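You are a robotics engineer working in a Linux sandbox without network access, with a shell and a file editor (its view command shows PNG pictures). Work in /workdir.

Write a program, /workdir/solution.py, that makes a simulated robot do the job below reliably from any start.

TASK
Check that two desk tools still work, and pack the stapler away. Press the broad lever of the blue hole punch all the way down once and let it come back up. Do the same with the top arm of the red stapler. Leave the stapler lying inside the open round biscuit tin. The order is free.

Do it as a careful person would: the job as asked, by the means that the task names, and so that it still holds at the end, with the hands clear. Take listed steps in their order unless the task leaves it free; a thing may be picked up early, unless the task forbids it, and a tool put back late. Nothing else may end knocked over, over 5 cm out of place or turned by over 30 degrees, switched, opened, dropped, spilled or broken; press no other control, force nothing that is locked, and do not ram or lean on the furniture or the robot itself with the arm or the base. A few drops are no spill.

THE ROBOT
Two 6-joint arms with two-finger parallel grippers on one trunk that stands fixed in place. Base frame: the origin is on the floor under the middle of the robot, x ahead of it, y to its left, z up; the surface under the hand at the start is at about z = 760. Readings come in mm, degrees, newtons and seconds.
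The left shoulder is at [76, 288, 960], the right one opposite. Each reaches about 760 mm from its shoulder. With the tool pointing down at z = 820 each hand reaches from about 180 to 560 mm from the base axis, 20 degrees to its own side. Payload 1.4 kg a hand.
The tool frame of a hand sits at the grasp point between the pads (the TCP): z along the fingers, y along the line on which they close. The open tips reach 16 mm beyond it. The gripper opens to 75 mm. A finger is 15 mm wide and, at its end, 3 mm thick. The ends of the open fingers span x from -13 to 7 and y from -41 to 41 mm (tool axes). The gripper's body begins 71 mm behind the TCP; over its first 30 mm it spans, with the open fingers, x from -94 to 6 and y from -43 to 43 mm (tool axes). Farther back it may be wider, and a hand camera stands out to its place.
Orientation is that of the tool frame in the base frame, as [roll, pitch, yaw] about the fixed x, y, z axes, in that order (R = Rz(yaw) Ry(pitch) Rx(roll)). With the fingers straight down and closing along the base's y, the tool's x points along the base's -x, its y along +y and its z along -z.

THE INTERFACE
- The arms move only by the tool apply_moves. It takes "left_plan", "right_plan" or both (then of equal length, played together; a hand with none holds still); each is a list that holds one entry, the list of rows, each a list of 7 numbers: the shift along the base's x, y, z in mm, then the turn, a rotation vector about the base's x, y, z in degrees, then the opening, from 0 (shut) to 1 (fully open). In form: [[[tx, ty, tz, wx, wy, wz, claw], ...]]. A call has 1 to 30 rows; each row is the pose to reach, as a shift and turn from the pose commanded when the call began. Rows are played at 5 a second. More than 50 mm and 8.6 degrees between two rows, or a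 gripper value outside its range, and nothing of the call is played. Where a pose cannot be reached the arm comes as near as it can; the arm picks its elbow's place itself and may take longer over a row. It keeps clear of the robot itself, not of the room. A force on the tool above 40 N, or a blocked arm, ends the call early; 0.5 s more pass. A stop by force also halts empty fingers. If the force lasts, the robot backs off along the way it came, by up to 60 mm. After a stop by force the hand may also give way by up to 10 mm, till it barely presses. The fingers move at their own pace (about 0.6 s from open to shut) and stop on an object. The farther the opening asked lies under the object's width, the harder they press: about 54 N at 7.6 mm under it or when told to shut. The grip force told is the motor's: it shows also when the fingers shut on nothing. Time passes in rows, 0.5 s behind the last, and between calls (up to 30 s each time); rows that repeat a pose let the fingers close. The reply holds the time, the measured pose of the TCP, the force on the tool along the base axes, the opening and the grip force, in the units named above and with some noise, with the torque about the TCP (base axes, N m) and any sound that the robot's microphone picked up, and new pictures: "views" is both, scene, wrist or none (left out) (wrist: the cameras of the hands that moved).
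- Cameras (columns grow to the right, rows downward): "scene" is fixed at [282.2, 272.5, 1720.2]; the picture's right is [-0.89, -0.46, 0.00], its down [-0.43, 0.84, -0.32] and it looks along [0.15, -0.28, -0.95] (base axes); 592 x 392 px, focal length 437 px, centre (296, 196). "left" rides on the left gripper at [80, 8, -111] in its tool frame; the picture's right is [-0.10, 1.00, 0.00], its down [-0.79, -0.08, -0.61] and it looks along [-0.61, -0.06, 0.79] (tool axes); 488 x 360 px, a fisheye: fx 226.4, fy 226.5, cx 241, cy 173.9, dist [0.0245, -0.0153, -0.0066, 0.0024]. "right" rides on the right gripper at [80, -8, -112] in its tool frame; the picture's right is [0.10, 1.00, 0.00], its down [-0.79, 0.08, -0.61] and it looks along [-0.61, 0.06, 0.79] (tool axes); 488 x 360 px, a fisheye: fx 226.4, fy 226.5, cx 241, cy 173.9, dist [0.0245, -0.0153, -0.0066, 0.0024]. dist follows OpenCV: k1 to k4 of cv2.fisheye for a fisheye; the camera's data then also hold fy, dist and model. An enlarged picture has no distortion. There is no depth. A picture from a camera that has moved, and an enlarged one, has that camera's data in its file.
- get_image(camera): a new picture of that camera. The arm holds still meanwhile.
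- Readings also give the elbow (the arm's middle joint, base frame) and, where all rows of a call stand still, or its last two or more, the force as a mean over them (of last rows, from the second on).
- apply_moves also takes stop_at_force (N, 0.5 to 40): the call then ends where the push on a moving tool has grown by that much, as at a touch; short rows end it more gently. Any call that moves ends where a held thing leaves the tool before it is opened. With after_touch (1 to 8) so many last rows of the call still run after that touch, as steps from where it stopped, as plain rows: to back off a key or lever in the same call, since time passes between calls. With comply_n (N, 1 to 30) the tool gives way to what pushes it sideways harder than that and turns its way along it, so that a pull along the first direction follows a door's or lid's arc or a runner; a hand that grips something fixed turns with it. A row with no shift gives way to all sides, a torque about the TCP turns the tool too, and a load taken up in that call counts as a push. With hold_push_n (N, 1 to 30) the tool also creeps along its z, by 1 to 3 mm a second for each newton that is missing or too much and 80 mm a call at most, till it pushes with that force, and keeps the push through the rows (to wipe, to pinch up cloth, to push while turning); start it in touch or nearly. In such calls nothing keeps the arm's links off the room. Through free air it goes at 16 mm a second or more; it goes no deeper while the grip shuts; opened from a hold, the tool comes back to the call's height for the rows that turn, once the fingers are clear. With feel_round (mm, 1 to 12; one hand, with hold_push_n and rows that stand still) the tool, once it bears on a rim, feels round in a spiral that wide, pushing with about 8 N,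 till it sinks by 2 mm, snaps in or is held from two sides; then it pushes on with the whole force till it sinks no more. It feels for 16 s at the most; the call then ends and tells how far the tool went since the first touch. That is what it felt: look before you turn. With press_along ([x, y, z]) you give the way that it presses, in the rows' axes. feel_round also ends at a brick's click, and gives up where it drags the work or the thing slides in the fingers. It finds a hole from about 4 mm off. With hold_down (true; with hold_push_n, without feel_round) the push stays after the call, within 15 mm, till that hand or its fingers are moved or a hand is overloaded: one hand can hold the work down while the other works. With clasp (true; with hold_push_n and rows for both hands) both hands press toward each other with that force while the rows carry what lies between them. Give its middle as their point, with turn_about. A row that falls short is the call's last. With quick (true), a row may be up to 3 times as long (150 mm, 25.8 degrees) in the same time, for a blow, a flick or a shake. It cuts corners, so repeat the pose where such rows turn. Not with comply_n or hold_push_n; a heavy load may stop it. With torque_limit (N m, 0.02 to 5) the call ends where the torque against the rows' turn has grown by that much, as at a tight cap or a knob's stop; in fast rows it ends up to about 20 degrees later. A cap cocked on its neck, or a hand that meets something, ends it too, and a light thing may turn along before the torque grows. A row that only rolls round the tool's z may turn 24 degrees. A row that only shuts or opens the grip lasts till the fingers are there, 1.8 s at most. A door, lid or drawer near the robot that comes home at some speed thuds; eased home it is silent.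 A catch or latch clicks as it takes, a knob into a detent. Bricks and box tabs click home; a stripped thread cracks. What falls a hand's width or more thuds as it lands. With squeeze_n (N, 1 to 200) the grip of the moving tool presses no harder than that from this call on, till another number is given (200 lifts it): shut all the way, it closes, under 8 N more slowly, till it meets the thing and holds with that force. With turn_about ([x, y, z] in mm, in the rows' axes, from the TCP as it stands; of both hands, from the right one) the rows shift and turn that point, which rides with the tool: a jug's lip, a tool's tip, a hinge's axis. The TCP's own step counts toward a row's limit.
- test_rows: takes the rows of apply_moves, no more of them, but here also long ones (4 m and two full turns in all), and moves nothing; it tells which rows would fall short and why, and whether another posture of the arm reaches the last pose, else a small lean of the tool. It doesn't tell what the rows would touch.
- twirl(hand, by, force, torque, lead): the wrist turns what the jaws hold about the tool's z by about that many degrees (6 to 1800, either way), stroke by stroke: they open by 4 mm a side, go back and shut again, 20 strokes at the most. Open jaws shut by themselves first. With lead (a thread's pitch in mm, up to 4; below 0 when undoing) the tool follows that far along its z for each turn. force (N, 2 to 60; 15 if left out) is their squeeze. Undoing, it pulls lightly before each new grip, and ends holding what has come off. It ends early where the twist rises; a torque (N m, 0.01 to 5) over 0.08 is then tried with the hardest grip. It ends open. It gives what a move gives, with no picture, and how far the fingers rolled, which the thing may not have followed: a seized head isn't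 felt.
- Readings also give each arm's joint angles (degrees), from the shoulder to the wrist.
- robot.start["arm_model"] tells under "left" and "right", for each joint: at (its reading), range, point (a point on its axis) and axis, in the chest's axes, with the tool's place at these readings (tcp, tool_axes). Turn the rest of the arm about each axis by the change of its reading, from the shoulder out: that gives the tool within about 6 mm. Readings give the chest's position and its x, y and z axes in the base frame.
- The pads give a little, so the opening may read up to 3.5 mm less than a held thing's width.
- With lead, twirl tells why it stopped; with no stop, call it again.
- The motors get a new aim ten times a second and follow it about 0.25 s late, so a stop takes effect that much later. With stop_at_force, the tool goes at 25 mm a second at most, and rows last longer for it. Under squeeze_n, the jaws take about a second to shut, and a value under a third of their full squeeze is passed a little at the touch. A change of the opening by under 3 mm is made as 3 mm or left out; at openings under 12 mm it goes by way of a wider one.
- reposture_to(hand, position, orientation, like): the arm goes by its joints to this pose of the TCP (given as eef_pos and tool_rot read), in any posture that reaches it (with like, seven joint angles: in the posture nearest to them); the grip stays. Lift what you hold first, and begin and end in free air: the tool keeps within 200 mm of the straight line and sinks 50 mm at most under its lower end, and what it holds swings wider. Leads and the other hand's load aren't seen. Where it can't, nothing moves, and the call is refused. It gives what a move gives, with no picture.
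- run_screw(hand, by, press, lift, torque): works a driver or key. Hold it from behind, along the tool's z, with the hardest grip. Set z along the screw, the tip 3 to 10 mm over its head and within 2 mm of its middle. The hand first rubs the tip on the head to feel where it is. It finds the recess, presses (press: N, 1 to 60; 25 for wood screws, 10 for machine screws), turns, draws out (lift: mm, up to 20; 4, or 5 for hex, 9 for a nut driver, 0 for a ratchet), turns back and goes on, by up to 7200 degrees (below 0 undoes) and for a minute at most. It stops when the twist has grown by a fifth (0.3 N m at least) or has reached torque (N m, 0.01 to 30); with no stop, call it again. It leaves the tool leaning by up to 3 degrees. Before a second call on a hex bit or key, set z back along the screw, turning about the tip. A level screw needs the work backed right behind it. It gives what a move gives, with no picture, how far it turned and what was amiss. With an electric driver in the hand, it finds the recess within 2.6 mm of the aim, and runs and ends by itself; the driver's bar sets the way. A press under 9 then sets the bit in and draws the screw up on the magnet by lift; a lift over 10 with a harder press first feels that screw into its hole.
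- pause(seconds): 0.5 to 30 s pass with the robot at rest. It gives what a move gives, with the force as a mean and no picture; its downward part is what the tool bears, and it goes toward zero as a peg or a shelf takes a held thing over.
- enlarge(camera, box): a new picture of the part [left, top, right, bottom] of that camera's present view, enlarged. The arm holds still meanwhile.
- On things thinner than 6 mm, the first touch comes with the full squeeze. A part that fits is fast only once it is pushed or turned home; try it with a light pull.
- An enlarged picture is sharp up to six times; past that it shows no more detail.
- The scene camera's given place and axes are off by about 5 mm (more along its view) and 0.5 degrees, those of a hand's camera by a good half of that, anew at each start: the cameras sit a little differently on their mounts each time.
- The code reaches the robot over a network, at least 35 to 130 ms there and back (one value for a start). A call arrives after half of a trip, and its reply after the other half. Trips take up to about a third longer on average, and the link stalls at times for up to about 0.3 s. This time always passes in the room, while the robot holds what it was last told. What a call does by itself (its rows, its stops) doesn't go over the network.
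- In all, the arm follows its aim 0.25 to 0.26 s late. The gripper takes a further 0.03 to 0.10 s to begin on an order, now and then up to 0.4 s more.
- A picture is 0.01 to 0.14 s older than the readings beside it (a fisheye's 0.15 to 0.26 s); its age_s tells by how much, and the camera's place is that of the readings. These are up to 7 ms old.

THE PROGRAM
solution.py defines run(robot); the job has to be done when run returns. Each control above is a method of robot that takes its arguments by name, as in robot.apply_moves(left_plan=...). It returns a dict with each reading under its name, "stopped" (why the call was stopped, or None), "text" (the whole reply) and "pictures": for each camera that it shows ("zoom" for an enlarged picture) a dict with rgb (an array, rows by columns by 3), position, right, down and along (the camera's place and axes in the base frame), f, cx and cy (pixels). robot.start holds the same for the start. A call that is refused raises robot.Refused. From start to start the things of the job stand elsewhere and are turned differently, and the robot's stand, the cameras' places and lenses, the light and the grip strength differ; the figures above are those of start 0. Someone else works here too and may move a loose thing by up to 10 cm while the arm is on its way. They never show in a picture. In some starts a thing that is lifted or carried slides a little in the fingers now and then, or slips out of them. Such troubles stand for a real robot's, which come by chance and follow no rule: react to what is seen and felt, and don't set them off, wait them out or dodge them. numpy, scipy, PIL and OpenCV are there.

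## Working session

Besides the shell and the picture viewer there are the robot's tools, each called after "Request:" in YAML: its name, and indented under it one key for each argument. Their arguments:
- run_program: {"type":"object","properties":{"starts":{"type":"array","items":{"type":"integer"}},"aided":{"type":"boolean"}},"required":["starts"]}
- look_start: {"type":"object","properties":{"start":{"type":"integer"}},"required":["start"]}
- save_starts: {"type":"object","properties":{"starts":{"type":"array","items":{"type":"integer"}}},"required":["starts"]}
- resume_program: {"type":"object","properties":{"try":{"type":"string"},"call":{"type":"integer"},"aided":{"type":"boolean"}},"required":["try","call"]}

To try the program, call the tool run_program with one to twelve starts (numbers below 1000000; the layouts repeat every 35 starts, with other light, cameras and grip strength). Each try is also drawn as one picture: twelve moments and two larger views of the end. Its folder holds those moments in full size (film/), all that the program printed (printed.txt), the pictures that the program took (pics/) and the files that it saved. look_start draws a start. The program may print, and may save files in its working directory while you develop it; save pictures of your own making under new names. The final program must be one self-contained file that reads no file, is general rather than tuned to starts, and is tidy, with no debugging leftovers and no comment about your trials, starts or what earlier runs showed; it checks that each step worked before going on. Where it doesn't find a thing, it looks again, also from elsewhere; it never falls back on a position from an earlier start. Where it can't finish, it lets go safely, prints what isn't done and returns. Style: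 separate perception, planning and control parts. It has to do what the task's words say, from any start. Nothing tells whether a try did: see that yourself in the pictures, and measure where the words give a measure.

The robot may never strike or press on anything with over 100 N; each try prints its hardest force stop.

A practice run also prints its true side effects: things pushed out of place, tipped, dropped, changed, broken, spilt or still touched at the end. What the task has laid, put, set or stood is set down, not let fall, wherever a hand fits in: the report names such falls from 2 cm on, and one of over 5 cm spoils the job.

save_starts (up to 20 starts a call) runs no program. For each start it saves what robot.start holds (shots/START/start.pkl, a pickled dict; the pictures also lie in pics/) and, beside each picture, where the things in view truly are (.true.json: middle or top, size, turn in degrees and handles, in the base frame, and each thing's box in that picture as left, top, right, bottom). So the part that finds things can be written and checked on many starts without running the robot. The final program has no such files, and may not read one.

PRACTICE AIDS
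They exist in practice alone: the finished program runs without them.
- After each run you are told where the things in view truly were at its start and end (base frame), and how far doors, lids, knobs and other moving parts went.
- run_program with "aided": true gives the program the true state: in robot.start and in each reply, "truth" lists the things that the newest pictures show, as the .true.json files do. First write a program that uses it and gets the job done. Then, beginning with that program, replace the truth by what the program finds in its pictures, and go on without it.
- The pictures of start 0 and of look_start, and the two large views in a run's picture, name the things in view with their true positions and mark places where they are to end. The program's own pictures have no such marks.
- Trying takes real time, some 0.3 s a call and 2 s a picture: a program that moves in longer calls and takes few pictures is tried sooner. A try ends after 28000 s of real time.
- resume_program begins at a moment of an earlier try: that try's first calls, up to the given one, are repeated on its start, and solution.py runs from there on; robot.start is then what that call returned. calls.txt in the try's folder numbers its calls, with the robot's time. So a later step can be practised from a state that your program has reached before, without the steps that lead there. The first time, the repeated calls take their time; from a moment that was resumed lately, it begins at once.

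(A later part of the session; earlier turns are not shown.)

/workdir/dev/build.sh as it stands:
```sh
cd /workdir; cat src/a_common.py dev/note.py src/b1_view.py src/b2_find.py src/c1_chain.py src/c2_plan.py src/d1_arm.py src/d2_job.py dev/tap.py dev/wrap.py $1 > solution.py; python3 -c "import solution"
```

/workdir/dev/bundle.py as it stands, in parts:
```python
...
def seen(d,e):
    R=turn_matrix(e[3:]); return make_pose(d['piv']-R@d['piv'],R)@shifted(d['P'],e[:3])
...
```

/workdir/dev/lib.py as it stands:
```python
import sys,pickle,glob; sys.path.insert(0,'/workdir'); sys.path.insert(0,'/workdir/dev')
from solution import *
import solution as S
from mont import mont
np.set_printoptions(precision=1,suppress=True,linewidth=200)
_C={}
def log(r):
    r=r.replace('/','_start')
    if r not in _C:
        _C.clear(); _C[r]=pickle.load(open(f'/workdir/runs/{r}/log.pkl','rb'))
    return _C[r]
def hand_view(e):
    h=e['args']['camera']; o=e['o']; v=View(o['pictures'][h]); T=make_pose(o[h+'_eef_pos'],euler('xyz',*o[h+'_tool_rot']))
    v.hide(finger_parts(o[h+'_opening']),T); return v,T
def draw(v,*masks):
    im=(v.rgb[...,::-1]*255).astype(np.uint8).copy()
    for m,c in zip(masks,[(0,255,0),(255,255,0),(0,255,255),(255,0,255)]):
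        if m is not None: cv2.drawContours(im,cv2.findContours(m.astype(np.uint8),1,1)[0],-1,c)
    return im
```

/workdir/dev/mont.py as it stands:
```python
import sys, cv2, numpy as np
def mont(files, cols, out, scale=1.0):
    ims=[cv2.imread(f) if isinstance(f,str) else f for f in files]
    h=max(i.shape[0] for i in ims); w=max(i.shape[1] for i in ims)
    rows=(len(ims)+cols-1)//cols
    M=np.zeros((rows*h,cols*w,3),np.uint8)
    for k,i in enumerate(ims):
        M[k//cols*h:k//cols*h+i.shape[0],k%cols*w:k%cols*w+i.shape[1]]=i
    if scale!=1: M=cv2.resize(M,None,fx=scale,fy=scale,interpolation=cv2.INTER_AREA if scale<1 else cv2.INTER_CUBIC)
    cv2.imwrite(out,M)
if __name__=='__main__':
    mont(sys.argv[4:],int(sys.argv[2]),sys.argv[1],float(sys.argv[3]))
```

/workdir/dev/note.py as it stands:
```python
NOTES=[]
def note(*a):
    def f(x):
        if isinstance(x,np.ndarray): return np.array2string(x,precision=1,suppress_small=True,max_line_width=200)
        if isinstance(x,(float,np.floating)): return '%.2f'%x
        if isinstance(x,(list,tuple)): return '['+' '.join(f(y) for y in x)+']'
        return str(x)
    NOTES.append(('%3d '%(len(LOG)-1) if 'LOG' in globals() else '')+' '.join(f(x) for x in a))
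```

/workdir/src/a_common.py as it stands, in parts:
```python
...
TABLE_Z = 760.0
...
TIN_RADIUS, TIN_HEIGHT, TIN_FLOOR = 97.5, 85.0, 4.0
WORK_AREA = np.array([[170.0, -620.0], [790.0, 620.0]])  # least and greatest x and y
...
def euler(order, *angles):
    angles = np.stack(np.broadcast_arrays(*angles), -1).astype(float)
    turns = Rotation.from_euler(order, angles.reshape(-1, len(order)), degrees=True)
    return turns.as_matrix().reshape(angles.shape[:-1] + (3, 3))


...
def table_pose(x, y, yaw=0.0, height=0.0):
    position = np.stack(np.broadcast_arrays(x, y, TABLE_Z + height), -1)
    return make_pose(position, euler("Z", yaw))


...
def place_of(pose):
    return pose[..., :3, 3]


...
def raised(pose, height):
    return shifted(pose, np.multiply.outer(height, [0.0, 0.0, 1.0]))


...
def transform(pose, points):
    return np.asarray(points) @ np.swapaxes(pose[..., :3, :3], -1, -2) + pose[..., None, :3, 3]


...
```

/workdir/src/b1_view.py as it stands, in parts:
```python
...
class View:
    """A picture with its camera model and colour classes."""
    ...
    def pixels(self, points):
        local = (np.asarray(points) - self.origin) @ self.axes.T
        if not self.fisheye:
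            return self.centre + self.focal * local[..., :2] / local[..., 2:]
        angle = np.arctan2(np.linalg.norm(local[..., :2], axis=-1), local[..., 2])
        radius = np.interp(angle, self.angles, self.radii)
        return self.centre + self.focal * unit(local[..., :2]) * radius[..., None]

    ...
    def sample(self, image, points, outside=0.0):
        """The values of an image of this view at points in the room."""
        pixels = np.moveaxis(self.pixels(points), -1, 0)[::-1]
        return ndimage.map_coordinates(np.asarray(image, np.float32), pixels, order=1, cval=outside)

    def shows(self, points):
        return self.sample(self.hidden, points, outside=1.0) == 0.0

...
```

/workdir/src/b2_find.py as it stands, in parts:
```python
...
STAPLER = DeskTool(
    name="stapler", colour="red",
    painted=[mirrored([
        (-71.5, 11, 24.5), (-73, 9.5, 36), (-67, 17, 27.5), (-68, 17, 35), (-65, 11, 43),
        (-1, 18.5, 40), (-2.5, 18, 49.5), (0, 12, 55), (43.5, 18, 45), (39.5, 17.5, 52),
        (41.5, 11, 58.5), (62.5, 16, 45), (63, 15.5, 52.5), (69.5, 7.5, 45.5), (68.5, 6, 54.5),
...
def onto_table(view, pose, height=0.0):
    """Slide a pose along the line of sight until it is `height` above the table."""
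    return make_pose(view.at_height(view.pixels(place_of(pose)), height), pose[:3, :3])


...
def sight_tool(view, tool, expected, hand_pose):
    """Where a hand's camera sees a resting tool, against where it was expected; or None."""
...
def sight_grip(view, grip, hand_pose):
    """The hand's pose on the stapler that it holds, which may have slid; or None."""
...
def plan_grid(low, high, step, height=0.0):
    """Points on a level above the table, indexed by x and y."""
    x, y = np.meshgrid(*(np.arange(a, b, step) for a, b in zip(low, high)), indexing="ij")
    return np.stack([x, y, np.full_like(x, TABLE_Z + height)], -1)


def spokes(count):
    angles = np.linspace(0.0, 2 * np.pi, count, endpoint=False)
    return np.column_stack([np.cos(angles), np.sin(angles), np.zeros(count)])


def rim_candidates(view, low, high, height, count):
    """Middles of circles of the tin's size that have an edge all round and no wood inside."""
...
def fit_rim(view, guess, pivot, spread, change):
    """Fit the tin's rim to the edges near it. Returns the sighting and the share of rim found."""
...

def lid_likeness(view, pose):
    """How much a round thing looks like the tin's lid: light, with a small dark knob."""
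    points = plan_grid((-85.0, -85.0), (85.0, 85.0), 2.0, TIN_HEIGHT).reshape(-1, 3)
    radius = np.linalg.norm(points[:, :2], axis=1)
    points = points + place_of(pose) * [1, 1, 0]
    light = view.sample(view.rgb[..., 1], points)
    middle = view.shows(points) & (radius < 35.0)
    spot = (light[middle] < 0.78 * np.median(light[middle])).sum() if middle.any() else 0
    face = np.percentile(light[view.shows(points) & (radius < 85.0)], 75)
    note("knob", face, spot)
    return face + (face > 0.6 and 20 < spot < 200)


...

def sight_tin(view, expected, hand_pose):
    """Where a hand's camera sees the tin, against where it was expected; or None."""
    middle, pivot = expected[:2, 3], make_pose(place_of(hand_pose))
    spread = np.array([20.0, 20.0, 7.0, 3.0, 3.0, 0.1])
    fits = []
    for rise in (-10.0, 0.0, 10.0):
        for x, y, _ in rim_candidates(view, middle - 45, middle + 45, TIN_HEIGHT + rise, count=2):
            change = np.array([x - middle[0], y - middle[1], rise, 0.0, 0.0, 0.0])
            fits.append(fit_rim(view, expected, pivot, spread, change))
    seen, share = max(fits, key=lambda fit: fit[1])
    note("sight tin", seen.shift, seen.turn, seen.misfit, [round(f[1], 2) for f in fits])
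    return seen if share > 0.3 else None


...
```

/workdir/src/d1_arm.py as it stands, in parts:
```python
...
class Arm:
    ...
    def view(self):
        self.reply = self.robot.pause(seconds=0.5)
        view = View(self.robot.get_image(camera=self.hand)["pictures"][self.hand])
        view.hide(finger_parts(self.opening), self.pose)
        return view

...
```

Request:
run_program:
  starts: [0,3,5,6,7,8,9,10,11,12]
  aided: true

```text
start 0: the program ran to its end; ended at 232 s after 174 calls; force stops 0; side effects: none; picture: runs/008_start0/film.png
truly, at the start (base frame, mm): hole punch lever middle [530.0, 0.0, 818.0], turned to -0.0 degrees (shut 0.0, open 16.0); stapler arm middle [505.0, -152.0, 801.0], turned to -0.0 degrees (shut 0.0, open 9.0); stapler middle [506.0, -151.0, 776.0], turned -153.0 degrees; biscuit tin middle [499.0, 232.0, 802.0], turned 10.0 degrees; hole punch middle [540.0, 0.0, 779.0], turned -90.0 degrees; grey board middle [745.0, -155.0, 761.0], turned -4.0 degrees; ruler middle [730.0, -560.0, 761.0], turned -88.0 degrees
truly, at the end (base frame, mm): hole punch lever middle [530.0, 0.0, 818.0], turned to -0.0 degrees (shut 0.0, open 16.0); stapler arm middle [506.0, 233.0, 805.0], turned to -0.0 degrees (shut 0.0, open 9.0); stapler middle [504.0, 234.0, 780.0], turned -9.0 degrees; biscuit tin middle [499.0, 232.0, 802.0], turned 10.0 degrees; lid middle [520.0, 480.0, 777.0], turned -90.0 degrees
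truly, parts that move: hole punch lever turns from 0 (shut) to 16 (open) degrees: -0 at the start, -0 to 16 on the way, -0 at the end; stapler arm turns from 0 (shut) to 9 (open) degrees: -0 at the start, -0 to 9 on the way, -0 at the end
Setback: the stapler is not where it was

start 3: the program ran to its end; ended at 138 s after 109 calls; force stops 0; side effects: none; picture: runs/008_start3/film.png
truly, at the start (base frame, mm): hole punch lever middle [480.0, -50.0, 818.0], turned to -0.0 degrees (shut 0.0, open 16.0); stapler arm middle [408.0, -239.0, 801.0], turned to -0.0 degrees (shut 0.0, open 9.0); stapler middle [407.0, -238.0, 776.0], turned -63.0 degrees; biscuit tin middle [448.0, 159.0, 802.0], turned -124.0 degrees; lid middle [470.0, 430.0, 777.0], turned -90.0 degrees; hole punch middle [490.0, -50.0, 779.0], turned -90.0 degrees; glue pot middle [705.0, 335.0, 783.0], turned -90.0 degrees; grey board middle [695.0, -205.0, 761.0], turned -4.0 degrees; bone folder middle [704.0, 152.0, 763.0], turned -78.0 degrees; sponge middle [715.0, 480.0, 775.0]; eraser middle [680.0, -40.0, 766.0], turned -65.0 degrees; ruler middle [680.0, -610.0, 761.0], turned -88.0 degrees; foil sheet middle [824.0, 315.0, 761.0], its own corners [[776.0, 390.0, 761.0], [773.0, 241.0, 760.0], [873.0, 239.0, 760.0], [875.0, 389.0, 761.0]], 100% lying open; iron weight middle [828.0, -338.0, 799.0], turned -90.0 degrees
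truly, at the end (base frame, mm): hole punch lever middle [480.0, -50.0, 818.0], turned to -0.0 degrees (shut 0.0, open 16.0); stapler arm middle [447.0, 169.0, 805.0], turned to -0.0 degrees (shut 0.0, open 9.0); stapler middle [446.0, 168.0, 780.0], turned 49.0 degrees; biscuit tin middle [448.0, 159.0, 802.0], turned -124.0 degrees; lid middle [470.0, 430.0, 777.0], turned -90.0 degrees
truly, parts that move: hole punch lever turns from 0 (shut) to 16 (open) degrees: -0 at the start, -0 to 16 on the way, -0 at the end; stapler arm turns from 0 (shut) to 9 (open) degrees: -0 at the start, -0 to 9 on the way, -0 at the end

start 5: the program ran to its end; ended at 194 s after 146 calls; force stops 0; side effects: none; picture: runs/008_start5/film.png
truly, at the start (base frame, mm): hole punch lever middle [480.0, -50.0, 818.0], turned to -0.0 degrees (shut 0.0, open 16.0); stapler arm middle [528.0, -253.0, 801.0], turned to -0.0 degrees (shut 0.0, open 9.0); stapler middle [527.0, -252.0, 776.0], turned -30.0 degrees; biscuit tin middle [472.0, 172.0, 802.0], turned 81.0 degrees; lid middle [470.0, 430.0, 777.0], turned -90.0 degrees; hole punch middle [490.0, -50.0, 779.0], turned -90.0 degrees; glue pot middle [705.0, 335.0, 783.0], turned -90.0 degrees; grey board middle [695.0, -205.0, 761.0], turned -4.0 degrees; bone folder middle [704.0, 152.0, 763.0], turned -78.0 degrees; sponge middle [715.0, 480.0, 775.0]; eraser middle [680.0, -40.0, 766.0], turned -65.0 degrees; ruler middle [680.0, -610.0, 761.0], turned -88.0 degrees; iron weight middle [828.0, -338.0, 799.0], turned -90.0 degrees; foil sheet middle [824.0, 315.0, 761.0], its own corners [[776.0, 390.0, 761.0], [773.0, 241.0, 760.0], [873.0, 239.0, 760.0], [875.0, 389.0, 761.0]], 100% lying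 open
truly, at the end (base frame, mm): hole punch lever middle [480.0, -50.0, 818.0], turned to -0.0 degrees (shut 0.0, open 16.0); stapler arm middle [469.0, 178.0, 805.0], turned to -0.0 degrees (shut 0.0, open 9.0); stapler middle [470.0, 178.0, 780.0], turned 159.0 degrees; biscuit tin middle [472.0, 172.0, 802.0], turned 81.0 degrees; lid middle [470.0, 430.0, 777.0], turned -90.0 degrees
truly, parts that move: hole punch lever turns from 0 (shut) to 16 (open) degrees: -0 at the start, -0 to 16 on the way, -0 at the end; stapler arm turns from 0 (shut) to 9 (open) degrees: -0 at the start, -0 to 9 on the way, -0 at the end; third signature turns from 0 (shut) to 175 (open) degrees: -0 at the start, -0 to -0 on the way, -0 at the end; fifth signature turns from 0 (shut) to 175 (open) degrees: -0 at the start, -0 to -0 on the way, -0 at the end

start 6: the program ran to its end; ended at 195 s after 144 calls; force stops 0; side effects: none; picture: runs/008_start6/film.png
truly, at the start (base frame, mm): hole punch lever middle [530.0, -100.0, 818.0], turned to -0.0 degrees (shut 0.0, open 16.0); stapler arm middle [445.0, -271.0, 801.0], turned to -0.0 degrees (shut 0.0, open 9.0); stapler middle [446.0, -270.0, 776.0], turned -112.0 degrees; biscuit tin middle [488.0, 132.0, 802.0], turned -69.0 degrees; lid middle [520.0, 380.0, 777.0], turned -90.0 degrees; hole punch middle [540.0, -100.0, 779.0], turned -90.0 degrees; grey board middle [745.0, -255.0, 761.0], turned -4.0 degrees; glue pot middle [755.0, 285.0, 783.0], turned -90.0 degrees; sponge middle [765.0, 430.0, 775.0]; eraser middle [730.0, -90.0, 766.0], turned -65.0 degrees; bone folder middle [754.0, 102.0, 763.0], turned -78.0 degrees
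truly, at the end (base frame, mm): hole punch lever middle [530.0, -100.0, 818.0], turned to -0.0 degrees (shut 0.0, open 16.0); stapler arm middle [445.0, -271.0, 801.0], turned to -0.0 degrees (shut 0.0, open 9.0); stapler middle [446.0, -270.0, 776.0], turned -112.0 degrees; biscuit tin middle [488.0, 132.0, 802.0], turned -69.0 degrees; hole punch middle [540.0, -100.0, 779.0], turned -90.0 degrees; lid middle [520.0, 380.0, 777.0], turned -90.0 degrees; grey board middle [745.0, -255.0, 761.0], turned -4.0 degrees; eraser middle [730.0, -90.0, 766.0], turned -65.0 degrees; pencil middle [785.0, -75.0, 764.0], turned -96.0 degrees
truly, parts that move: hole punch lever turns from 0 (shut) to 16 (open) degrees: -0 at the start, -0 to 16 on the way, -0 at the end; stapler arm turns from 0 (shut) to 9 (open) degrees: -0 at the start, -0 to 9 on the way, -0 at the end
Setback: the stapler is not where it was
Setback: the stapler is not where it was
Setback: the stapler is not where it was
Setback: the stapler is not where it was

start 7: the program ran to its end; ended at 246 s after 183 calls; force stops 0; side effects: none; picture: runs/008_start7/film.png
truly, at the start (base frame, mm): hole punch lever middle [480.0, 0.0, 818.0], turned to -0.0 degrees (shut 0.0, open 16.0); stapler arm middle [546.0, -188.0, 801.0], turned to -0.0 degrees (shut 0.0, open 9.0); stapler middle [545.0, -189.0, 776.0], turned 32.0 degrees; biscuit tin middle [438.0, 200.0, 802.0], turned -9.0 degrees; lid middle [470.0, 480.0, 777.0], turned -90.0 degrees; hole punch middle [490.0, 0.0, 779.0], turned -90.0 degrees; glue pot middle [705.0, 385.0, 783.0], turned -90.0 degrees; bone folder middle [704.0, 202.0, 763.0], turned -78.0 degrees; grey board middle [695.0, -155.0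, 761.0], turned -4.0 degrees; ruler middle [680.0, -560.0, 761.0], turned -88.0 degrees; sponge middle [715.0, 530.0, 775.0]; eraser middle [680.0, 10.0, 766.0], turned -65.0 degrees; iron weight middle [828.0, -288.0, 799.0], turned -90.0 degrees; foil sheet middle [824.0, 365.0, 761.0], its own corners [[776.0, 440.0, 761.0], [773.0, 291.0, 760.0], [873.0, 289.0, 760.0], [875.0, 439.0, 761.0]], 100% lying open; pencil middle [735.0, 25.0, 764.0], turned -96.0 degrees
truly, at the end (base frame, mm): hole punch lever middle [480.0, 0.0, 818.0], turned to -0.0 degrees (shut 0.0, open 16.0); stapler arm middle [397.0, -162.0, 801.0], turned to -0.0 degrees (shut 0.0, open 9.0); stapler middle [397.0, -163.0, 776.0], turned 89.0 degrees; biscuit tin middle [438.0, 200.0, 802.0], turned -9.0 degrees; hole punch middle [490.0, 0.0, 779.0], turned -90.0 degrees; grey board middle [695.0, -155.0, 761.0], turned -4.0 degrees; eraser middle [680.0, 10.0, 766.0], turned -65.0 degrees; pencil middle [735.0, 25.0, 764.0], turned -96.0 degrees; ruler middle [680.0, -560.0, 761.0], turned -88.0 degrees
truly, parts that move: hole punch lever turns from 0 (shut) to 16 (open) degrees: -0 at the start, -0 to 16 on the way, -0 at the end; stapler arm turns from 0 (shut) to 9 (open) degrees: -0 at the start, -0 to 9 on the way, -0 at the end; fifth signature turns from 0 (shut) to 175 (open) degrees: -0 at the start, -0 to -0 on the way, -0 at the end; third signature turns from 0 (shut) to 175 (open) degrees: -0 at the start, -0 to -0 on the way, -0 at the end; fourth signature turns from 0 (shut) to 175 (open) degrees: -0 at the start, -0 to -0 on the way, -0 at the end
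Setback: the stapler is not where it was
Setback: the stapler is not where it was
Setback: the stapler is not where it was
Setback: the stapler is not where it was

start 8: the program ran to its end; ended at 148 s after 109 calls; force stops 0; side effects: none; picture: runs/008_start8/film.png
truly, at the start (base frame, mm): hole punch lever middle [480.0, -50.0, 818.0], turned to -0.0 degrees (shut 0.0, open 16.0); stapler arm middle [418.0, -270.0, 801.0], turned to -0.0 degrees (shut 0.0, open 9.0); stapler middle [417.0, -271.0, 776.0], turned 50.0 degrees; biscuit tin middle [454.0, 191.0, 802.0], turned 163.0 degrees; lid middle [470.0, 430.0, 777.0], turned -90.0 degrees; hole punch middle [490.0, -50.0, 779.0], turned -90.0 degrees
truly, at the end (base frame, mm): hole punch lever middle [480.0, -50.0, 818.0], turned to -0.0 degrees (shut 0.0, open 16.0); stapler arm middle [454.0, 197.0, 805.0], turned to -0.0 degrees (shut 0.0, open 9.0); stapler middle [453.0, 196.0, 780.0], turned 51.0 degrees; biscuit tin middle [454.0, 191.0, 802.0], turned 163.0 degrees; lid middle [470.0, 430.0, 777.0], turned -90.0 degrees
truly, parts that move: hole punch lever turns from 0 (shut) to 16 (open) degrees: -0 at the start, -0 to 16 on the way, -0 at the end; stapler arm turns from 0 (shut) to 9 (open) degrees: -0 at the start, -0 to 9 on the way, -0 at the end

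start 9: the program ran to its end; ended at 154 s after 114 calls; force stops 0; side effects: none; picture: runs/008_start9/film.png
truly, at the start (base frame, mm): hole punch lever middle [480.0, -50.0, 818.0], turned to -0.0 degrees (shut 0.0, open 16.0); stapler arm middle [398.0, -259.0, 801.0], turned to -0.0 degrees (shut 0.0, open 9.0); stapler middle [397.0, -260.0, 776.0], turned 63.0 degrees; biscuit tin middle [414.0, 217.0, 802.0], turned -91.0 degrees; lid middle [470.0, 430.0, 777.0], turned -90.0 degrees; hole punch middle [490.0, -50.0, 779.0], turned -90.0 degrees
truly, at the end (base frame, mm): hole punch lever middle [480.0, -50.0, 818.0], turned to -0.0 degrees (shut 0.0, open 16.0); stapler arm middle [415.0, 223.0, 805.0], turned to -0.0 degrees (shut 0.0, open 9.0); stapler middle [414.0, 222.0, 780.0], turned 60.0 degrees; biscuit tin middle [414.0, 217.0, 802.0], turned -91.0 degrees; lid middle [470.0, 430.0, 777.0], turned -90.0 degrees
truly, parts that move: hole punch lever turns from 0 (shut) to 16 (open) degrees: -0 at the start, -0 to 16 on the way, -0 at the end; stapler arm turns from 0 (shut) to 9 (open) degrees: -0 at the start, -0 to 9 on the way, -0 at the end

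start 10: the program ran to its end; ended at 205 s after 156 calls; force stops 0; side effects: none; picture: runs/008_start10/film.png
truly, at the start (base frame, mm): hole punch lever middle [480.0, 0.0, 818.0], turned to -0.0 degrees (shut 0.0, open 16.0); stapler arm middle [546.0, -143.0, 801.0], turned to -0.0 degrees (shut 0.0, open 9.0); stapler middle [545.0, -144.0, 776.0], turned 57.0 degrees; biscuit tin middle [474.0, 208.0, 802.0], turned -35.0 degrees; lid middle [470.0, 480.0, 777.0], turned -90.0 degrees; hole punch middle [490.0, 0.0, 779.0], turned -90.0 degrees; glue pot middle [705.0, 385.0, 783.0], turned -90.0 degrees; bone folder middle [704.0, 202.0, 763.0], turned -78.0 degrees; grey board middle [695.0, -155.0, 761.0], turned -4.0 degrees; ruler middle [680.0, -560.0, 761.0], turned -88.0 degrees; sponge middle [715.0, 530.0, 775.0]; eraser middle [680.0, 10.0, 766.0], turned -65.0 degrees; iron weight middle [828.0, -288.0, 799.0], turned -90.0 degrees; pencil middle [735.0, 25.0, 764.0], turned -96.0 degrees
truly, at the end (base frame, mm): hole punch lever middle [480.0, 0.0, 818.0], turned to -0.0 degrees (shut 0.0, open 16.0); stapler arm middle [481.0, 207.0, 805.0], turned to -0.0 degrees (shut 0.0, open 9.0); stapler middle [482.0, 207.0, 780.0], turned 169.0 degrees; biscuit tin middle [475.0, 208.0, 802.0], turned -35.0 degrees; lid middle [470.0, 480.0, 777.0], turned -90.0 degrees; ruler middle [680.0, -560.0, 761.0], turned -88.0 degrees
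truly, parts that move: hole punch lever turns from 0 (shut) to 16 (open) degrees: -0 at the start, -0 to 16 on the way, -0 at the end; stapler arm turns from 0 (shut) to 9 (open) degrees: -0 at the start, -0 to 9 on the way, -0 at the end; third signature turns from 0 (shut) to 175 (open) degrees: -0 at the start, -0 to -0 on the way, -0 at the end; fifth signature turns from 0 (shut) to 175 (open) degrees: -0 at the start, -0 to -0 on the way, -0 at the end; fourth signature turns from 0 (shut) to 175 (open) degrees: -0 at the start, -0 to -0 on the way, -0 at the end
Setback: not everything is in sight

start 11: the program ran to its end; ended at 137 s after 110 calls; force stops 0; side effects: none; picture: runs/008_start11/film.png
truly, at the start (base frame, mm): hole punch lever middle [430.0, -50.0, 818.0], turned to -0.0 degrees (shut 0.0, open 16.0); stapler arm middle [411.0, -281.0, 801.0], turned to -0.0 degrees (shut 0.0, open 9.0); stapler middle [412.0, -282.0, 776.0], turned 113.0 degrees; biscuit tin middle [427.0, 151.0, 802.0], turned -174.0 degrees; lid middle [420.0, 430.0, 777.0], turned -90.0 degrees; hole punch middle [440.0, -50.0, 779.0], turned -90.0 degrees; glue pot middle [655.0, 335.0, 783.0], turned -90.0 degrees
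truly, at the end (base frame, mm): hole punch lever middle [430.0, -50.0, 818.0], turned to -0.0 degrees (shut 0.0, open 16.0); stapler arm middle [427.0, 155.0, 805.0], turned to -0.0 degrees (shut 0.0, open 9.0); stapler middle [428.0, 156.0, 780.0], turned -129.0 degrees; biscuit tin middle [427.0, 151.0, 802.0], turned -174.0 degrees; lid middle [420.0, 430.0, 777.0], turned -90.0 degrees; ruler middle [630.0, -610.0, 761.0], turned -88.0 degrees; sponge middle [665.0, 480.0, 775.0]; cotton rag middle [646.0, 624.0, 770.0], its own corners [[684.0, 668.0, 761.0], [737.0, 604.0, 761.0], [581.0, 543.0, 761.0], [607.0, 651.0, 765.0]], 64% lying open; glue pot middle [655.0, 335.0, 783.0], turned -90.0 degrees
truly, parts that move: hole punch lever turns from 0 (shut) to 16 (open) degrees: -0 at the start, -0 to 16 on the way, -0 at the end; stapler arm turns from 0 (shut) to 9 (open) degrees: -0 at the start, -0 to 9 on the way, -0 at the end

start 12: the program ran to its end; ended at 155 s after 125 calls; force stops 0; side effects: none; picture: runs/008_start12/film.png
truly, at the start (base frame, mm): hole punch lever middle [430.0, -50.0, 818.0], turned to -0.0 degrees (shut 0.0, open 16.0); stapler arm middle [389.0, -247.0, 801.0], turned to -0.0 degrees (shut 0.0, open 9.0); stapler middle [389.0, -246.0, 776.0], turned -91.0 degrees; biscuit tin middle [423.0, 166.0, 802.0], turned 173.0 degrees; lid middle [420.0, 430.0, 777.0], turned -90.0 degrees; hole punch middle [440.0, -50.0, 779.0], turned -90.0 degrees; glue pot middle [655.0, 335.0, 783.0], turned -90.0 degrees
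truly, at the end (base frame, mm): hole punch lever middle [430.0, -50.0, 818.0], turned to -0.0 degrees (shut 0.0, open 16.0); stapler arm middle [420.0, 167.0, 805.0], turned to -0.0 degrees (shut 0.0, open 9.0); stapler middle [421.0, 168.0, 780.0], turned -129.0 degrees; biscuit tin middle [423.0, 166.0, 802.0], turned 173.0 degrees; lid middle [420.0, 430.0, 777.0], turned -90.0 degrees; ruler middle [630.0, -610.0, 761.0], turned -88.0 degrees; sponge middle [665.0, 480.0, 775.0]; cotton rag middle [646.0, 624.0, 770.0], its own corners [[684.0, 668.0, 761.0], [737.0, 604.0, 761.0], [581.0, 543.0, 761.0], [607.0, 651.0, 765.0]], 64% lying open; glue pot middle [655.0, 335.0, 783.0], turned -90.0 degrees
truly, parts that move: hole punch lever turns from 0 (shut) to 16 (open) degrees: -0 at the start, -0 to 16 on the way, -0 at the end; stapler arm turns from 0 (shut) to 9 (open) degrees: -0 at the start, -0 to 9 on the way, -0 at the end
Setback: not everything is in sight
Setback: not everything is in sight
Setback: not everything is in sight
Setback: not everything is in sight
```

```bash
cd /workdir && for s in 0 6 7 10 12; do echo == $s; grep -B4 -E "SETBACK|TROUBLE" runs/008_start$s/notes.txt | cut -c1-110 | head -5; done; grep "locate stapler" runs/008_start1[02]/notes.txt | tail -9 | cut -c1-100; grep -h "plan [lr]" runs/008*/notes.txt | awk '!s[$3 $5 $6 $8 $9 $10 $NF]++'
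```

```text
== 0
108   miss [ 0.1 -0.3  1.1] [-0.8 -0.4 -2.2]
109   miss [ 0.   1.1 -7.2] [-0.8 -0.4 -2.2]
110   miss [-0.4  0.6 -0.1] [-0.8  0.6 -8.6]
112 sight stapler [13.5  4.4 -6.1] [ 6.7 -3.6  2.8] 1.69
112 SETBACK the stapler is not where it was
== 6
 71   miss [ 1.3 -0.2  3. ] [1.6 0.8 4.1]
 72   miss [-3.9 -0.6 -8.7] [1.6 0.8 4.1]
 73   miss [-0.7 -0.3 -0.9] [-1.9  0.3 -3.7]
 75 sight stapler [-17.  -27.5  -2.5] [ 7.9 -2.7  0.4] 2.00
 75 SETBACK the stapler is not where it was
== 7
105   miss [-0.8  0.5 -1.1] [ 1.2  1.4 -4.9]
106   miss [-1.8  0.5 -4.4] [ 1.2  1.4 -4.9]
107   miss [-0.5 -1.1  2.2] [-0.5  1.8 -8.9]
109 sight stapler [-6.7  3.6  8.3] [-8.3 -1.5  1.7] 2.18
109 SETBACK the stapler is not where it was
== 10
  5 tin? [467.6 205.  752.5] 0.82
  5 knob 0.60 39
  5 tin? [443.2 440.5 731.7] 0.58
  5 knob 0.87 78
  5 SETBACK not everything is in sight
== 12
108 tin? [419.3 392.1 739.5] 0.42
108 knob 0.99 55
108 tin? [417.8 164.1 761.8] 0.82
108 knob 0.63 194
108 SETBACK not everything is in sight
runs/008_start10/notes.txt:104 locate stapler [1.12 0.27 2.43 2.27 2.33 2.16]
runs/008_start10/notes.txt:156 locate stapler [1.71 1.45 2.22 2.53 2.45 2.20]
runs/008_start12/notes.txt:  5 locate stapler [0.36 0.92 2.27 2.35 2.27 2.31]
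runs/008_start12/notes.txt: 33 locate stapler [0.36 0.92 2.20 2.41 2.28 2.24]
runs/008_start12/notes.txt: 59 locate stapler [0.32 0.92 2.26 2.44 2.27 2.28]
runs/008_start12/notes.txt:108 locate stapler [0.38 0.88 2.31 2.57 2.17 2.32]
runs/008_start12/notes.txt:113 locate stapler [0.38 0.87 2.34 2.19 2.18 2.30]
runs/008_start12/notes.txt:118 locate stapler [0.37 0.85 2.33 3.05 2.18 2.25]
runs/008_start12/notes.txt:123 locate stapler [0.38 0.88 2.32 2.50 2.61 2.36]
 63 plan right [ 0.  0. 34.] [  6.9   0.  -56.6] [ 446. -140.  760.] 100.00 False
 98 plan left [ 0.  0. 34.] [-32.7   0.  -46.7] [493.6 227.7 764. ] 170.00 True
 66 plan right [ 0.  0. 34.] [-13.8   0.  -55.3] [ 398. -164.  760.] -80.00 False
104 plan left [ 0.  0. 34.] [ 32.7   0.  -46.7] [464.8 202.3 764. ] -10.00 True
 62 plan right [ 0.  0. 34.] [ 32.7   0.  -46.7] [426.6 162.6 764. ] 50.00 True
 61 plan right [ 0.  0. 34.] [-32.7   0.  -46.7] [449.6 157.2 764. ] -130.00 True
 96 plan left [ 0.  0. 34.] [ 26.8   0.  -50.3] [440.8 215.3 764. ] -10.00 True
```

```bash
cd /workdir && cat > dev/t4.py <<'E'
from lib import *
ims=[]
def feats(view,pose):
    points = plan_grid((-85.0, -85.0), (85.0, 85.0), 2.0, TIN_HEIGHT).reshape(-1, 3)
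    radius = np.linalg.norm(points[:, :2], axis=1)
    points = points + place_of(pose) - [0,0,TABLE_Z]
    ok=view.shows(points)&(radius<85)
    c=np.stack([view.sample(p,points[ok]) for p in cv2.split(view.rgb)],-1)
    g=c[:,1]; q=np.percentile(g,[5,50,95]); wood=np.median(view.rgb[view.masks['wood']],0)
    m=np.median(c,0)
    return '%.2f %.2f %.2f %.2f'%(q[1],q[1]/wood[0],(q[2]-q[0])/q[1],m[2]/m[0])
def one(tag,v,tin):
    spread = np.array([10.0, 10.0, 40.0, .5,.5, 0.1]); out=[]
    for x,y,_ in rim_candidates(v,*WORK_AREA,TIN_HEIGHT,count=5):
        g=table_pose(x,y); seen,share=fit_rim(v,g,raised(g,TIN_HEIGHT),spread,np.zeros(6))
        if share>0.4: out.append(('T' if np.hypot(x-tin[0],y-tin[1])<30 else 'o')+' s%.2f z%3d '%(share,seen.shift[2])+feats(v,seen.pose))
    print(tag,' | '.join(sorted(out)))
for r in sorted(glob.glob('/workdir/runs/008*')+glob.glob('/workdir/runs/007*t[24]')+glob.glob('/workdir/runs/006*t1')):
    L=log(r.split('/')[-1]); E=[e for e in L if e['name']=='get_image' and e['args']['camera']=='scene']
    for e in (E[0],E[-1]):
        v=View(e['o']['pictures']['scene']); one(r[-2:],v,e['T']['biscuit tin']['centre'])
    u=v.pixels(np.array(e['T']['biscuit tin']['centre'])+[0,100,0]); ims.append(cv2.getRectSubPix(draw(v),(240,200),tuple(u)))
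mont(ims,5,'/workdir/dev/m1.png',1.1)
E
cd dev && python3 t4.py
```

```text
t1 T s0.79 z -7 0.56 0.88 0.69 0.78 | o s0.58 z-46 0.93 1.46 0.11 0.84
t1 T s0.82 z -7 0.48 0.75 0.78 0.69 | o s0.60 z-45 0.93 1.45 0.11 0.84
t2 T s0.97 z  9 0.54 1.00 0.22 0.77
t2 T s1.00 z 10 0.48 0.87 0.59 0.72
t4 T s0.42 z-17 0.47 0.87 0.85 0.73 | T s0.71 z  8 0.49 0.90 0.73 0.74 | o s0.48 z-17 0.73 1.36 0.16 0.74
t4 T s0.72 z  8 0.38 0.67 1.51 0.55 | o s0.47 z-16 0.75 1.35 0.16 0.75
t0 T s0.80 z  0 0.47 0.85 0.32 0.74 | o s0.54 z-33 0.83 1.49 0.23 0.75
t0 T s0.78 z  2 0.42 0.74 0.61 0.70 | o s0.54 z-33 0.85 1.48 0.23 0.76
10 T s0.81 z -8 0.48 0.91 0.75 0.80 | o s0.65 z-35 0.85 1.60 0.12 0.76
10 T s0.76 z -7 0.40 0.69 1.56 0.63 | o s0.64 z-35 0.91 1.58 0.12 0.77
11 T s0.78 z  4 0.49 0.99 0.77 0.82 | o s0.70 z-31 0.81 1.62 0.14 0.80
11 T s0.79 z  4 0.37 0.72 1.11 0.67 | o s0.70 z-32 0.81 1.60 0.14 0.80
12 T s0.85 z  2 0.74 1.02 0.69 0.72 | o s0.83 z-35 0.99 1.36 0.05 0.92
12 T s0.82 z  1 0.53 0.72 1.31 0.61 | o s0.87 z-36 0.99 1.33 0.04 0.93
t3 T s0.79 z  9 0.64 0.90 0.45 0.88 | o s0.79 z-25 0.97 1.36 0.03 0.98
t3 T s0.80 z 10 0.58 0.80 0.84 0.81 | o s0.79 z-25 0.97 1.35 0.03 0.98
t5 T s0.77 z  5 0.50 0.87 0.49 0.85 | o s0.72 z-31 0.87 1.52 0.20 0.84
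t5 T s0.74 z  4 0.45 0.76 0.91 0.75 | o s0.72 z-31 0.89 1.50 0.20 0.84
t6 T s0.53 z  2 0.74 0.96 0.65 0.75
t6 T s0.54 z  2 0.74 0.96 0.65 0.75
t7 T s0.78 z 10 0.55 0.85 0.74 0.79 | o s0.57 z-16 0.97 1.51 0.11 0.85
t7 T s0.80 z 10 0.58 0.86 0.73 0.80 | o s0.57 z-16 1.00 1.48 0.06 0.89
t8 T s0.72 z -5 0.57 1.06 0.85 0.84 | o s0.72 z-24 0.88 1.65 0.23 0.83
t8 T s0.68 z -4 0.40 0.74 1.35 0.71 | o s0.73 z-25 0.88 1.63 0.23 0.83
t9 T s0.46 z-35 0.56 0.91 0.72 0.73 | T s0.70 z -7 0.56 0.92 0.81 0.73 | o s0.64 z-35 0.90 1.47 0.22 0.78
t9 T s0.72 z-10 0.45 0.73 0.99 0.65 | o s0.69 z-36 0.90 1.46 0.22 0.79
```

View /workdir/dev/m1.png

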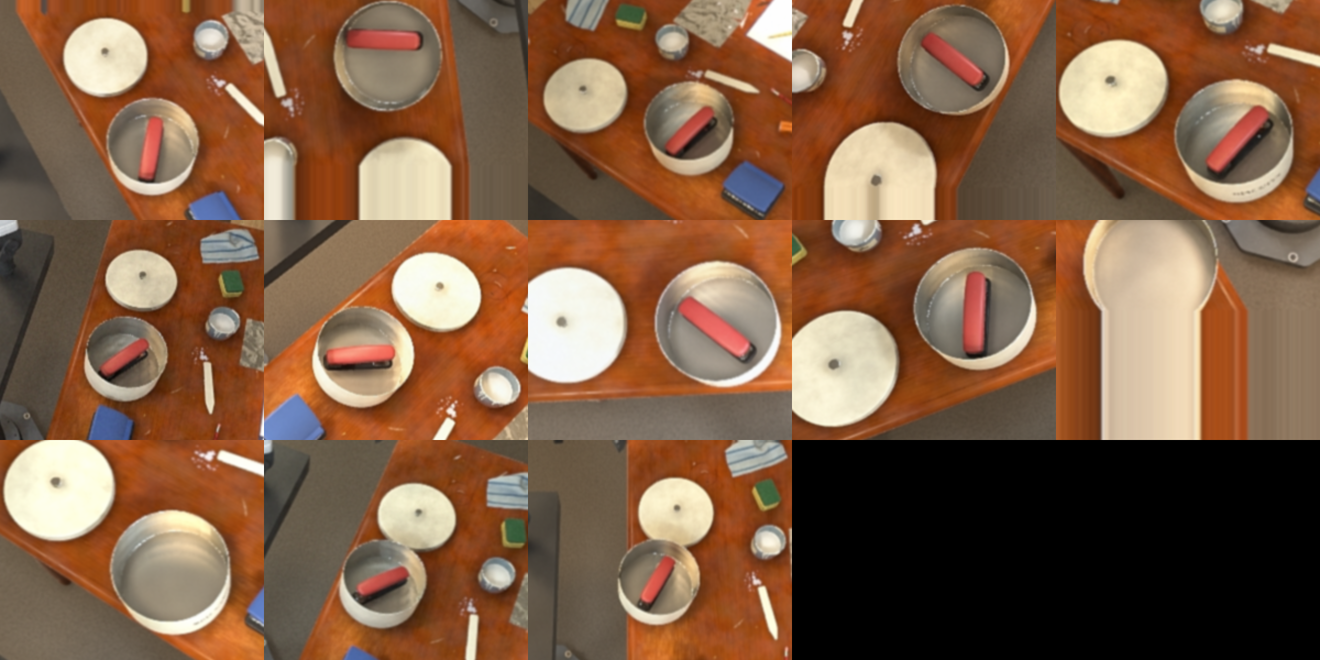

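```bash
cd /workdir && python3 - <<'E'
s=open('src/b2_find.py').read()
a=s.index('def lid_likeness'); b=s.index('def sight_tin')
s=s[:a]+'''def looks_like_lid(view, pose):
    """Whether a round thing has a light and even face; the open tin's inside is shaded."""
    face = transform(raised(pose, TIN_HEIGHT), np.concatenate([r * spokes(r) for r in range(5, 86, 5)]))
    dark, middle, light = np.percentile(view.sample(view.rgb[..., 1], face[view.shows(face)]), [5, 50, 95])
    return middle > 1.15 * np.median(view.brightness[view.masks["wood"]]) and light - dark < 0.45 * middle


def locate_tin(view):
    """The pose of the open tin anywhere in the picture, or None."""
    slant = 3.0 if view.fisheye else 0.5
    spread = np.array([10.0, 10.0, 10.0, slant, slant, 0.1])
    best, most = None, 0.4
    for x, y, _ in rim_candidates(view, *WORK_AREA, TIN_HEIGHT, count=5):
        guess = table_pose(x, y)
        seen, share = fit_rim(view, guess, raised(guess, TIN_HEIGHT), spread, np.zeros(6))
        if share > most and not looks_like_lid(view, seen.pose):
            rim = onto_table(view, raised(seen.pose, TIN_HEIGHT), TIN_HEIGHT)
            best, most = table_pose(*rim[:2, 3]), share
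    note("tin", most)
    return best


'''+s[b:]
open('src/b2_find.py','w').write(s)
E
sh dev/build.sh; cat > dev/t5.py <<'E'
from lib import *
def true_stapler(T):
    t=T['stapler']; return np.array(t['centre']),t['yaw'],t['tilt']
for r in sorted(glob.glob('/workdir/runs/008*')):
    L=log(r.split('/')[-1]); last=None
    for i,e in enumerate(L):
        for name,a in e.get('fits',[]):
            if name=='sight_tool': prev=last; last=(e,a)
            if name=='sight_grip': grip=a[0]
            if name=='sight_tin':
                if prev:
                    v,T=hand_view(prev[0]); s=sight_tool(v,STAPLER,prev[1][1],T); prev=None
                    base=np.array([76,288 if e['args']['camera']=='left' else -288])
                    b0=np.degrees(np.arctan2(*(T[:2,3]-base)[::-1])); tw=euler('Z',-b0)@s.turn
                v,T=hand_view(e); S.NOTES.clear()
                b1=np.degrees(np.arctan2(*(T[:2,3]-base)[::-1]))
                g=sight_grip(v,grip,T); s=sight_tin(v,a[0],T)
                c,_,tilt=true_stapler(e['T']); rel=c-np.array(e['T']['biscuit tin']['centre'])+[0,0,42.5]
                est=transform(np.linalg.inv(s.pose)@T@np.linalg.inv(g if g is not None else grip),[[0,0,16.]])[0]
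                print(r[-2:],i,'err',est-rel,'turn',s.turn,'exp',euler('Z',b1)@tw,'%.2f'%max(map(float,S.NOTES[-1].split('[')[-1][:-1].split())),S.NOTES[0][4:] if len(S.NOTES)>1 else '',tilt)
E
cd dev && python3 t5.py
```

```text
t0 151 err [-2.1 -0.1 -2.4] turn [ 3.3  2.3 -0. ] exp [ 3.3 -0.5 -1.9] 0.48 grip [-0.   1.8  1.3] [ 1.2  1.7 -2.7] 0.82 1
t0 156 err [ 0.1 -0.6 -2.3] turn [ 3.3  1.2 -0. ] exp [ 3.3 -0.5 -1.9] 0.50 grip [-0.6  1.4  1.3] [ 1.3  1.6 -2.2] 0.67 2
t0 160 err [ 0.3 -1.3 -2.1] turn [ 2.7  1.9 -0. ] exp [ 3.3 -0.5 -1.9] 0.42 grip [-0.6  1.5  1.4] [ 1.2  1.8 -1.9] 0.54 1
t0 163 err [ 2.1 -3.1 -0.5] turn [ 2.1  0.2 -0. ] exp [ 3.3 -0.5 -1.9] 0.50 grip [-1.2  0.5  1.9] [ 2.2  1.5 -1.9] 0.50 1
10 133 err [-0.9  0.8 -6.8] turn [ 0.6 -0.4 -0. ] exp [ 5.7 -4.2 -1.1] 0.41 grip [ 4.9 -2.4  6.1] [2.  7.2 0.8] 0.79 4
10 137 err [-0.8 -0.2 -7.1] turn [ 0.5 -0.  -0. ] exp [ 5.9 -3.9 -1.1] 0.47 grip [ 4.4 -2.3  5.5] [1.5 6.5 1.1] 0.71 4
10 141 err [-1.6  1.8 -5.9] turn [1.  0.4 0. ] exp [ 5.9 -3.9 -1.1] 0.43 grip [ 4.9 -2.5  6.7] [1.9 7.5 1. ] 0.81 4
10 144 err [-1.9  0.5 -5.6] turn [ 0.7 -0.1  0. ] exp [ 5.9 -3.9 -1.1] 0.52 grip [ 4.6 -2.9  6.5] [2.  7.5 1.2] 0.66 4
11 86 err [-1.9 -0.9 -6.1] turn [ 1.1 -1.7  0. ] exp [-0.4 -0.5 -0.3] 0.49 grip [2.3 2.3 3.3] [-2.3  6.1 -0.8] 0.67 3
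11 89 err [-1.4 -1.4 -4.5] turn [ 1.6 -2.1 -0. ] exp [-0.3 -0.5 -0.3] 0.50 grip [2.4 1.4 2.4] [-1.4  5.8 -1. ] 0.54 3
11 94 err [-1.4 -0.7 -3.1] turn [ 1.1 -1.7  0. ] exp [-0.3 -0.5 -0.3] 0.67 grip [2.  1.4 2.5] [-0.9  5.6 -1.3] 0.58 6
11 98 err [-2.9 -0.2 -4.5] turn [ 2.  -1.5 -0. ] exp [-0.3 -0.5 -0.3] 0.62 grip [2.4 2.3 2.5] [-1.7  6.1 -2. ] 0.58 4
12 85 err [-2.2 -0.8 -6.3] turn [-0.2 -1.4  0. ] exp [ 2.4 -3.   1.8] 0.51 grip [3.7 1.7 4.2] [-2.3  7.8 -0.7] 0.60 2
12 90 err [ 0.3 -0.5 -6.6] turn [ 0.5 -2.8  0. ] exp [ 2.4 -3.   1.8] 0.48 grip [3.6 1.2 4.2] [-1.9  7.8 -0.4] 0.60 2
12 93 err [-2.5 -0.4 -6.2] turn [-0.1 -1.5  0. ] exp [ 2.4 -3.   1.8] 0.63 grip [3.7 2.3 3.7] [-2.6  7.8 -0.9] 0.69 2
12 96 err [-1.8 -0.2 -6.9] turn [-0.3 -1.4  0. ] exp [ 2.4 -3.   1.8] 0.65 grip [3.7 2.7 4.3] [-2.8  8.3 -1. ] 0.65 2
t3 86 err [ 1.  -6.   0.3] turn [-3.1  1.2 -0. ] exp [-3.8  2.1  0.3] 0.43 grip [-0.1 -1.  -5.2] [0.9 0.4 2.5] 0.78 5
t3 90 err [ 0.9 -0.6 -0.1] turn [-2.7  1.4 -0. ] exp [-3.8  2.1  0.3] 0.52 grip [-1.9  2.  -3. ] [-1.1 -0.3  1.8] 0.76 3
t3 94 err [ 4.4 -2.2 -3.4] turn [-2.8 -3.1 -0. ] exp [-3.8  2.1  0.3] 0.39 grip [-2.5  2.1 -2.4] [-0.4 -0.6  1.1] 0.66 3
t3 97 err [-0.7 -0.3  0.4] turn [-1.8  2.1 -0. ] exp [-3.8  2.1  0.3] 0.62 grip [-1.   1.8 -3.9] [-0.6 -0.1  2.3] 0.72 3
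t5 123 err [-1.  -2.5 -9.4] turn [-1.9  1.3  0. ] exp [0.2 2.7 1.3] 0.44 grip [ 5.  -0.3  3.6] [1.1 7.6 0.5] 0.70 2
t5 126 err [-1.7 -2.6 -9.4] turn [-1.6  1.2  0. ] exp [0.2 2.7 1.3] 0.44 grip [ 5.4 -0.7  3.3] [1.5 7.7 0.6] 0.75 2
t5 130 err [-3.  -2.3 -9.2] turn [-1.   3.4  0. ] exp [0.2 2.7 1.3] 0.44 grip [ 5.  -0.3  3.4] [1.  7.8 0.5] 0.65 1
t5 133 err [-3.  -0.5 -7.3] turn [-1.3  2.4 -0. ] exp [0.2 2.7 1.3] 0.52 grip [ 5.2 -0.5  3.2] [1.2 7.9 0.5] 0.61 1
t8 87 err [ 1.  -0.1  1.2] turn [ 4.1  1.7 -0. ] exp [ 0.1  1.4 -3.4] 0.55 grip [-1.9  2.3 -1.7] [-1.5 -1.   1.5] 0.73 7
t8 90 err [ 0.4 -0.9  0.9] turn [4.  2.4 0. ] exp [ 0.1  1.4 -3.4] 0.62 grip [-1.   0.2 -2.5] [-0.3 -0.4  1.8] 0.62 8
t8 94 err [ 2.8 -1.3 -1.3] turn [ 3.3 -0.3 -0. ] exp [ 0.1  1.4 -3.4] 0.38 grip [-1.5  1.5 -1.7] [-0.9 -0.8  1.5] 0.41 6
t8 97 err [-1.9 -0.5  6.7] turn [ 2.8 -0.8  0. ] exp [ 0.1  1.4 -3.4] 0.46 grip [-0.3  1.4 -3. ] [-0.9 -0.1  1.5] 0.48 5
t9 91 err [ 2.4 -0.9 -0.2] turn [-4.1 -1.6  0. ] exp [-2.2 -0.3  4.5] 0.45 grip [-1.2 -1.1 -1.3] [-0.5 -0.2  2.1] 1.13 11
t9 96 err [ 2.1  2.5 -0. ] turn [-2.9 -1.6  0. ] exp [-2.2 -0.3  4.5] 0.49 grip [-1.6 -1.  -0.9] [-0.5 -0.4  2.2] 1.19 11
t9 99 err [-2.6 11.8 -0.5] turn [-4.1 -0.4 -0. ] exp [-2.2 -0.3  4.5] 0.56 grip [-5.6  5.   5.7] [-6.1 -1.6  4. ] 1.04 10
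t9 102 err [0.1 1.1 0.5] turn [-3.3 -0.8  0. ] exp [-2.2 -0.3  4.5] 0.58 grip [-1.4  0.  -2.4] [-0.8 -0.7  1.5] 0.48 8
```

```bash
cd /workdir && cat > dev/t6.py <<'E'
from lib import *
for r in sorted(glob.glob('/workdir/runs/%s*'%sys.argv[1])):
    L=log(r.split('/')[-1]); P={}
    for i,e in enumerate(L):
        for n,t in e['T'].items():
            if n.startswith('stapler') or 'lever' in n or 'centre' not in t: continue
            c=np.r_[t['centre'],t.get('yaw') or 0]
            if n in P and abs(c-P[n]).max()>0.5: print(r[-2:],i,n,c-P[n])
            P[n]=c
E
cd dev; python3 t6.py 008 | head -20; cd ..; for s in 10 9; do tac runs/008_start$s/notes.txt | sed '/closed/q' | tac | grep -v -E "locate|tin\?|knob|sight|grip" | cut -c1-150; done; grep -h held runs/008*/notes.txt | awk '{print $7,$8}' | tr '\n' ' '
```

```text
10 149 biscuit tin [1. 0. 0. 0.]
121 closed 34.80 [ 2.9 -1.2  1.2] [-1.3 -0.5  0.2]
122   miss [-0.1 -1.3 18.6] [-1.5  0.8 -7.5]
123   miss [  6.7 -10.3  16.1] [-1.6 -0.3  9.2]
124   miss [ -2.6   2.4 -15.4] [ 4.4 -9.5 23.7]
126 held [[402.00 -163.00 814.00] 98.00 4 [793.00 834.00]]
127   miss [-0.6  0.1  8.3] [ 2.  -7.3  9.9]
128   miss [ 0.5  0.5 -2.7] [ 1.4 -7.2 17.4]
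130   miss [ 3.8  7.4 -4.6] [ 1.4 -7.2 17.4]
131   miss [ 1.3 -0.2 -3.3] [ 4.8 -0.5 13.2]
133 held [[450.00 193.00 897.00] 168.00 4 [879.00 916.00]]
134   miss [ 6.  -0.9 -3.9] [ 4.8 -0.5 13.2]
135   miss [ 1.6 -0.6  1. ] [10.2 -1.3  9.7]
138   miss [-3.7 -0.1 -6.1] [10.2 -1.3  9.7]
139   miss [-1.1 -0.3 -0.6] [ 6.9 -1.4  4.3]
142   miss [-0.7 -0.2 -1.1] [ 6.9 -1.4  4.3]
145   miss [-0.3 -0.4 -1. ] [ 6.9 -1.4  4.3]
146   lower 6.00 2.60 -2.41 2.40 [[472.00 209.00 783.00] 168.00 4 [764.00 803.00]]
147   lower 12.00 6.20 -4.81 3.80 [[472.00 209.00 782.00] 168.00 3 [764.00 799.00]]
148   lower 18.00 11.00 -6.01 6.10 [[475.00 208.00 781.00] 169.00 3 [764.00 798.00]]
149   lower 24.00 16.00 -7.01 7.40 [[482.00 206.00 781.00] 169.00 3 [764.00 798.00]]
156 survey [[ 483.7   -3.6 -179.8    1. ] [474.8 203.6 -10.8   1. ] [465.7 202.1   0.    1. ]]
 80 closed 34.40 [ 0.4 -0.3 -2. ] [-0.2 -0.3  0.1]
 81   miss [12.9 -0.3 15.2] [-1.5 -1.  -4.1]
 82   miss [0.5 0.2 1.4] [10.1 -1.2  9.6]
 84 held [[395.00 -260.00 798.00] 63.00 3 [780.00 816.00]]
 85   miss [-1.9  0.5  2.7] [10.1 -1.2  9.6]
 88   miss [-4.7 11.8 17.7] [10.1 -1.2  9.6]
 89   miss [-1.4  0.7 -3.2] [ 5.9  9.4 25. ]
 91 held [[411.00 222.00 904.00] 61.00 11 [873.00 934.00]]
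 92   miss [-0.2 -1.1 -4.8] [ 5.9  9.4 25. ]
 93   miss [-0.  -0.9 -6.7] [ 5.7  8.4 20.7]
 94   miss [0.9 0.3 0.2] [ 5.7  7.6 14.7]
 97   miss [ 0.9  1.2 -2.3] [ 5.7  7.6 14.7]
100   miss [ 1.6  0.5 -2.7] [ 5.7  7.6 14.7]
103   miss [ 1.1  0.8 -4.2] [ 5.7  7.6 14.7]
104   miss [0.1 0.4 4.5] [ 6.7  8.4 10.9]
105   miss [0.3 0.8 5.5] [ 6.7  8.8 14.9]
106   lower 6.00 12.98 6.43 -0.70 [[414.00 222.00 787.00] 60.00 6 [764.00 810.00]]
114 survey [[481.5 -37.7 180.    1. ] [ 406.6  236.1 -119.8    1. ] [407.8 227.1   0.    1. ]]
1 [774.00 1 [771.00 3 [792.00 1 [883.00 1 [778.00 1 [779.00 4 [793.00 4 [879.00 3 [781.00 3 [863.00 2 [781.00 2 [867.00 4 [782.00 5 [878.00 2 [784.00 2 [782.00 2 [789.00 2 [882.00 2 [780.00 2 [778.00 2 [780.00 7 [855.00 3 [780.00 11 [873.00 
```

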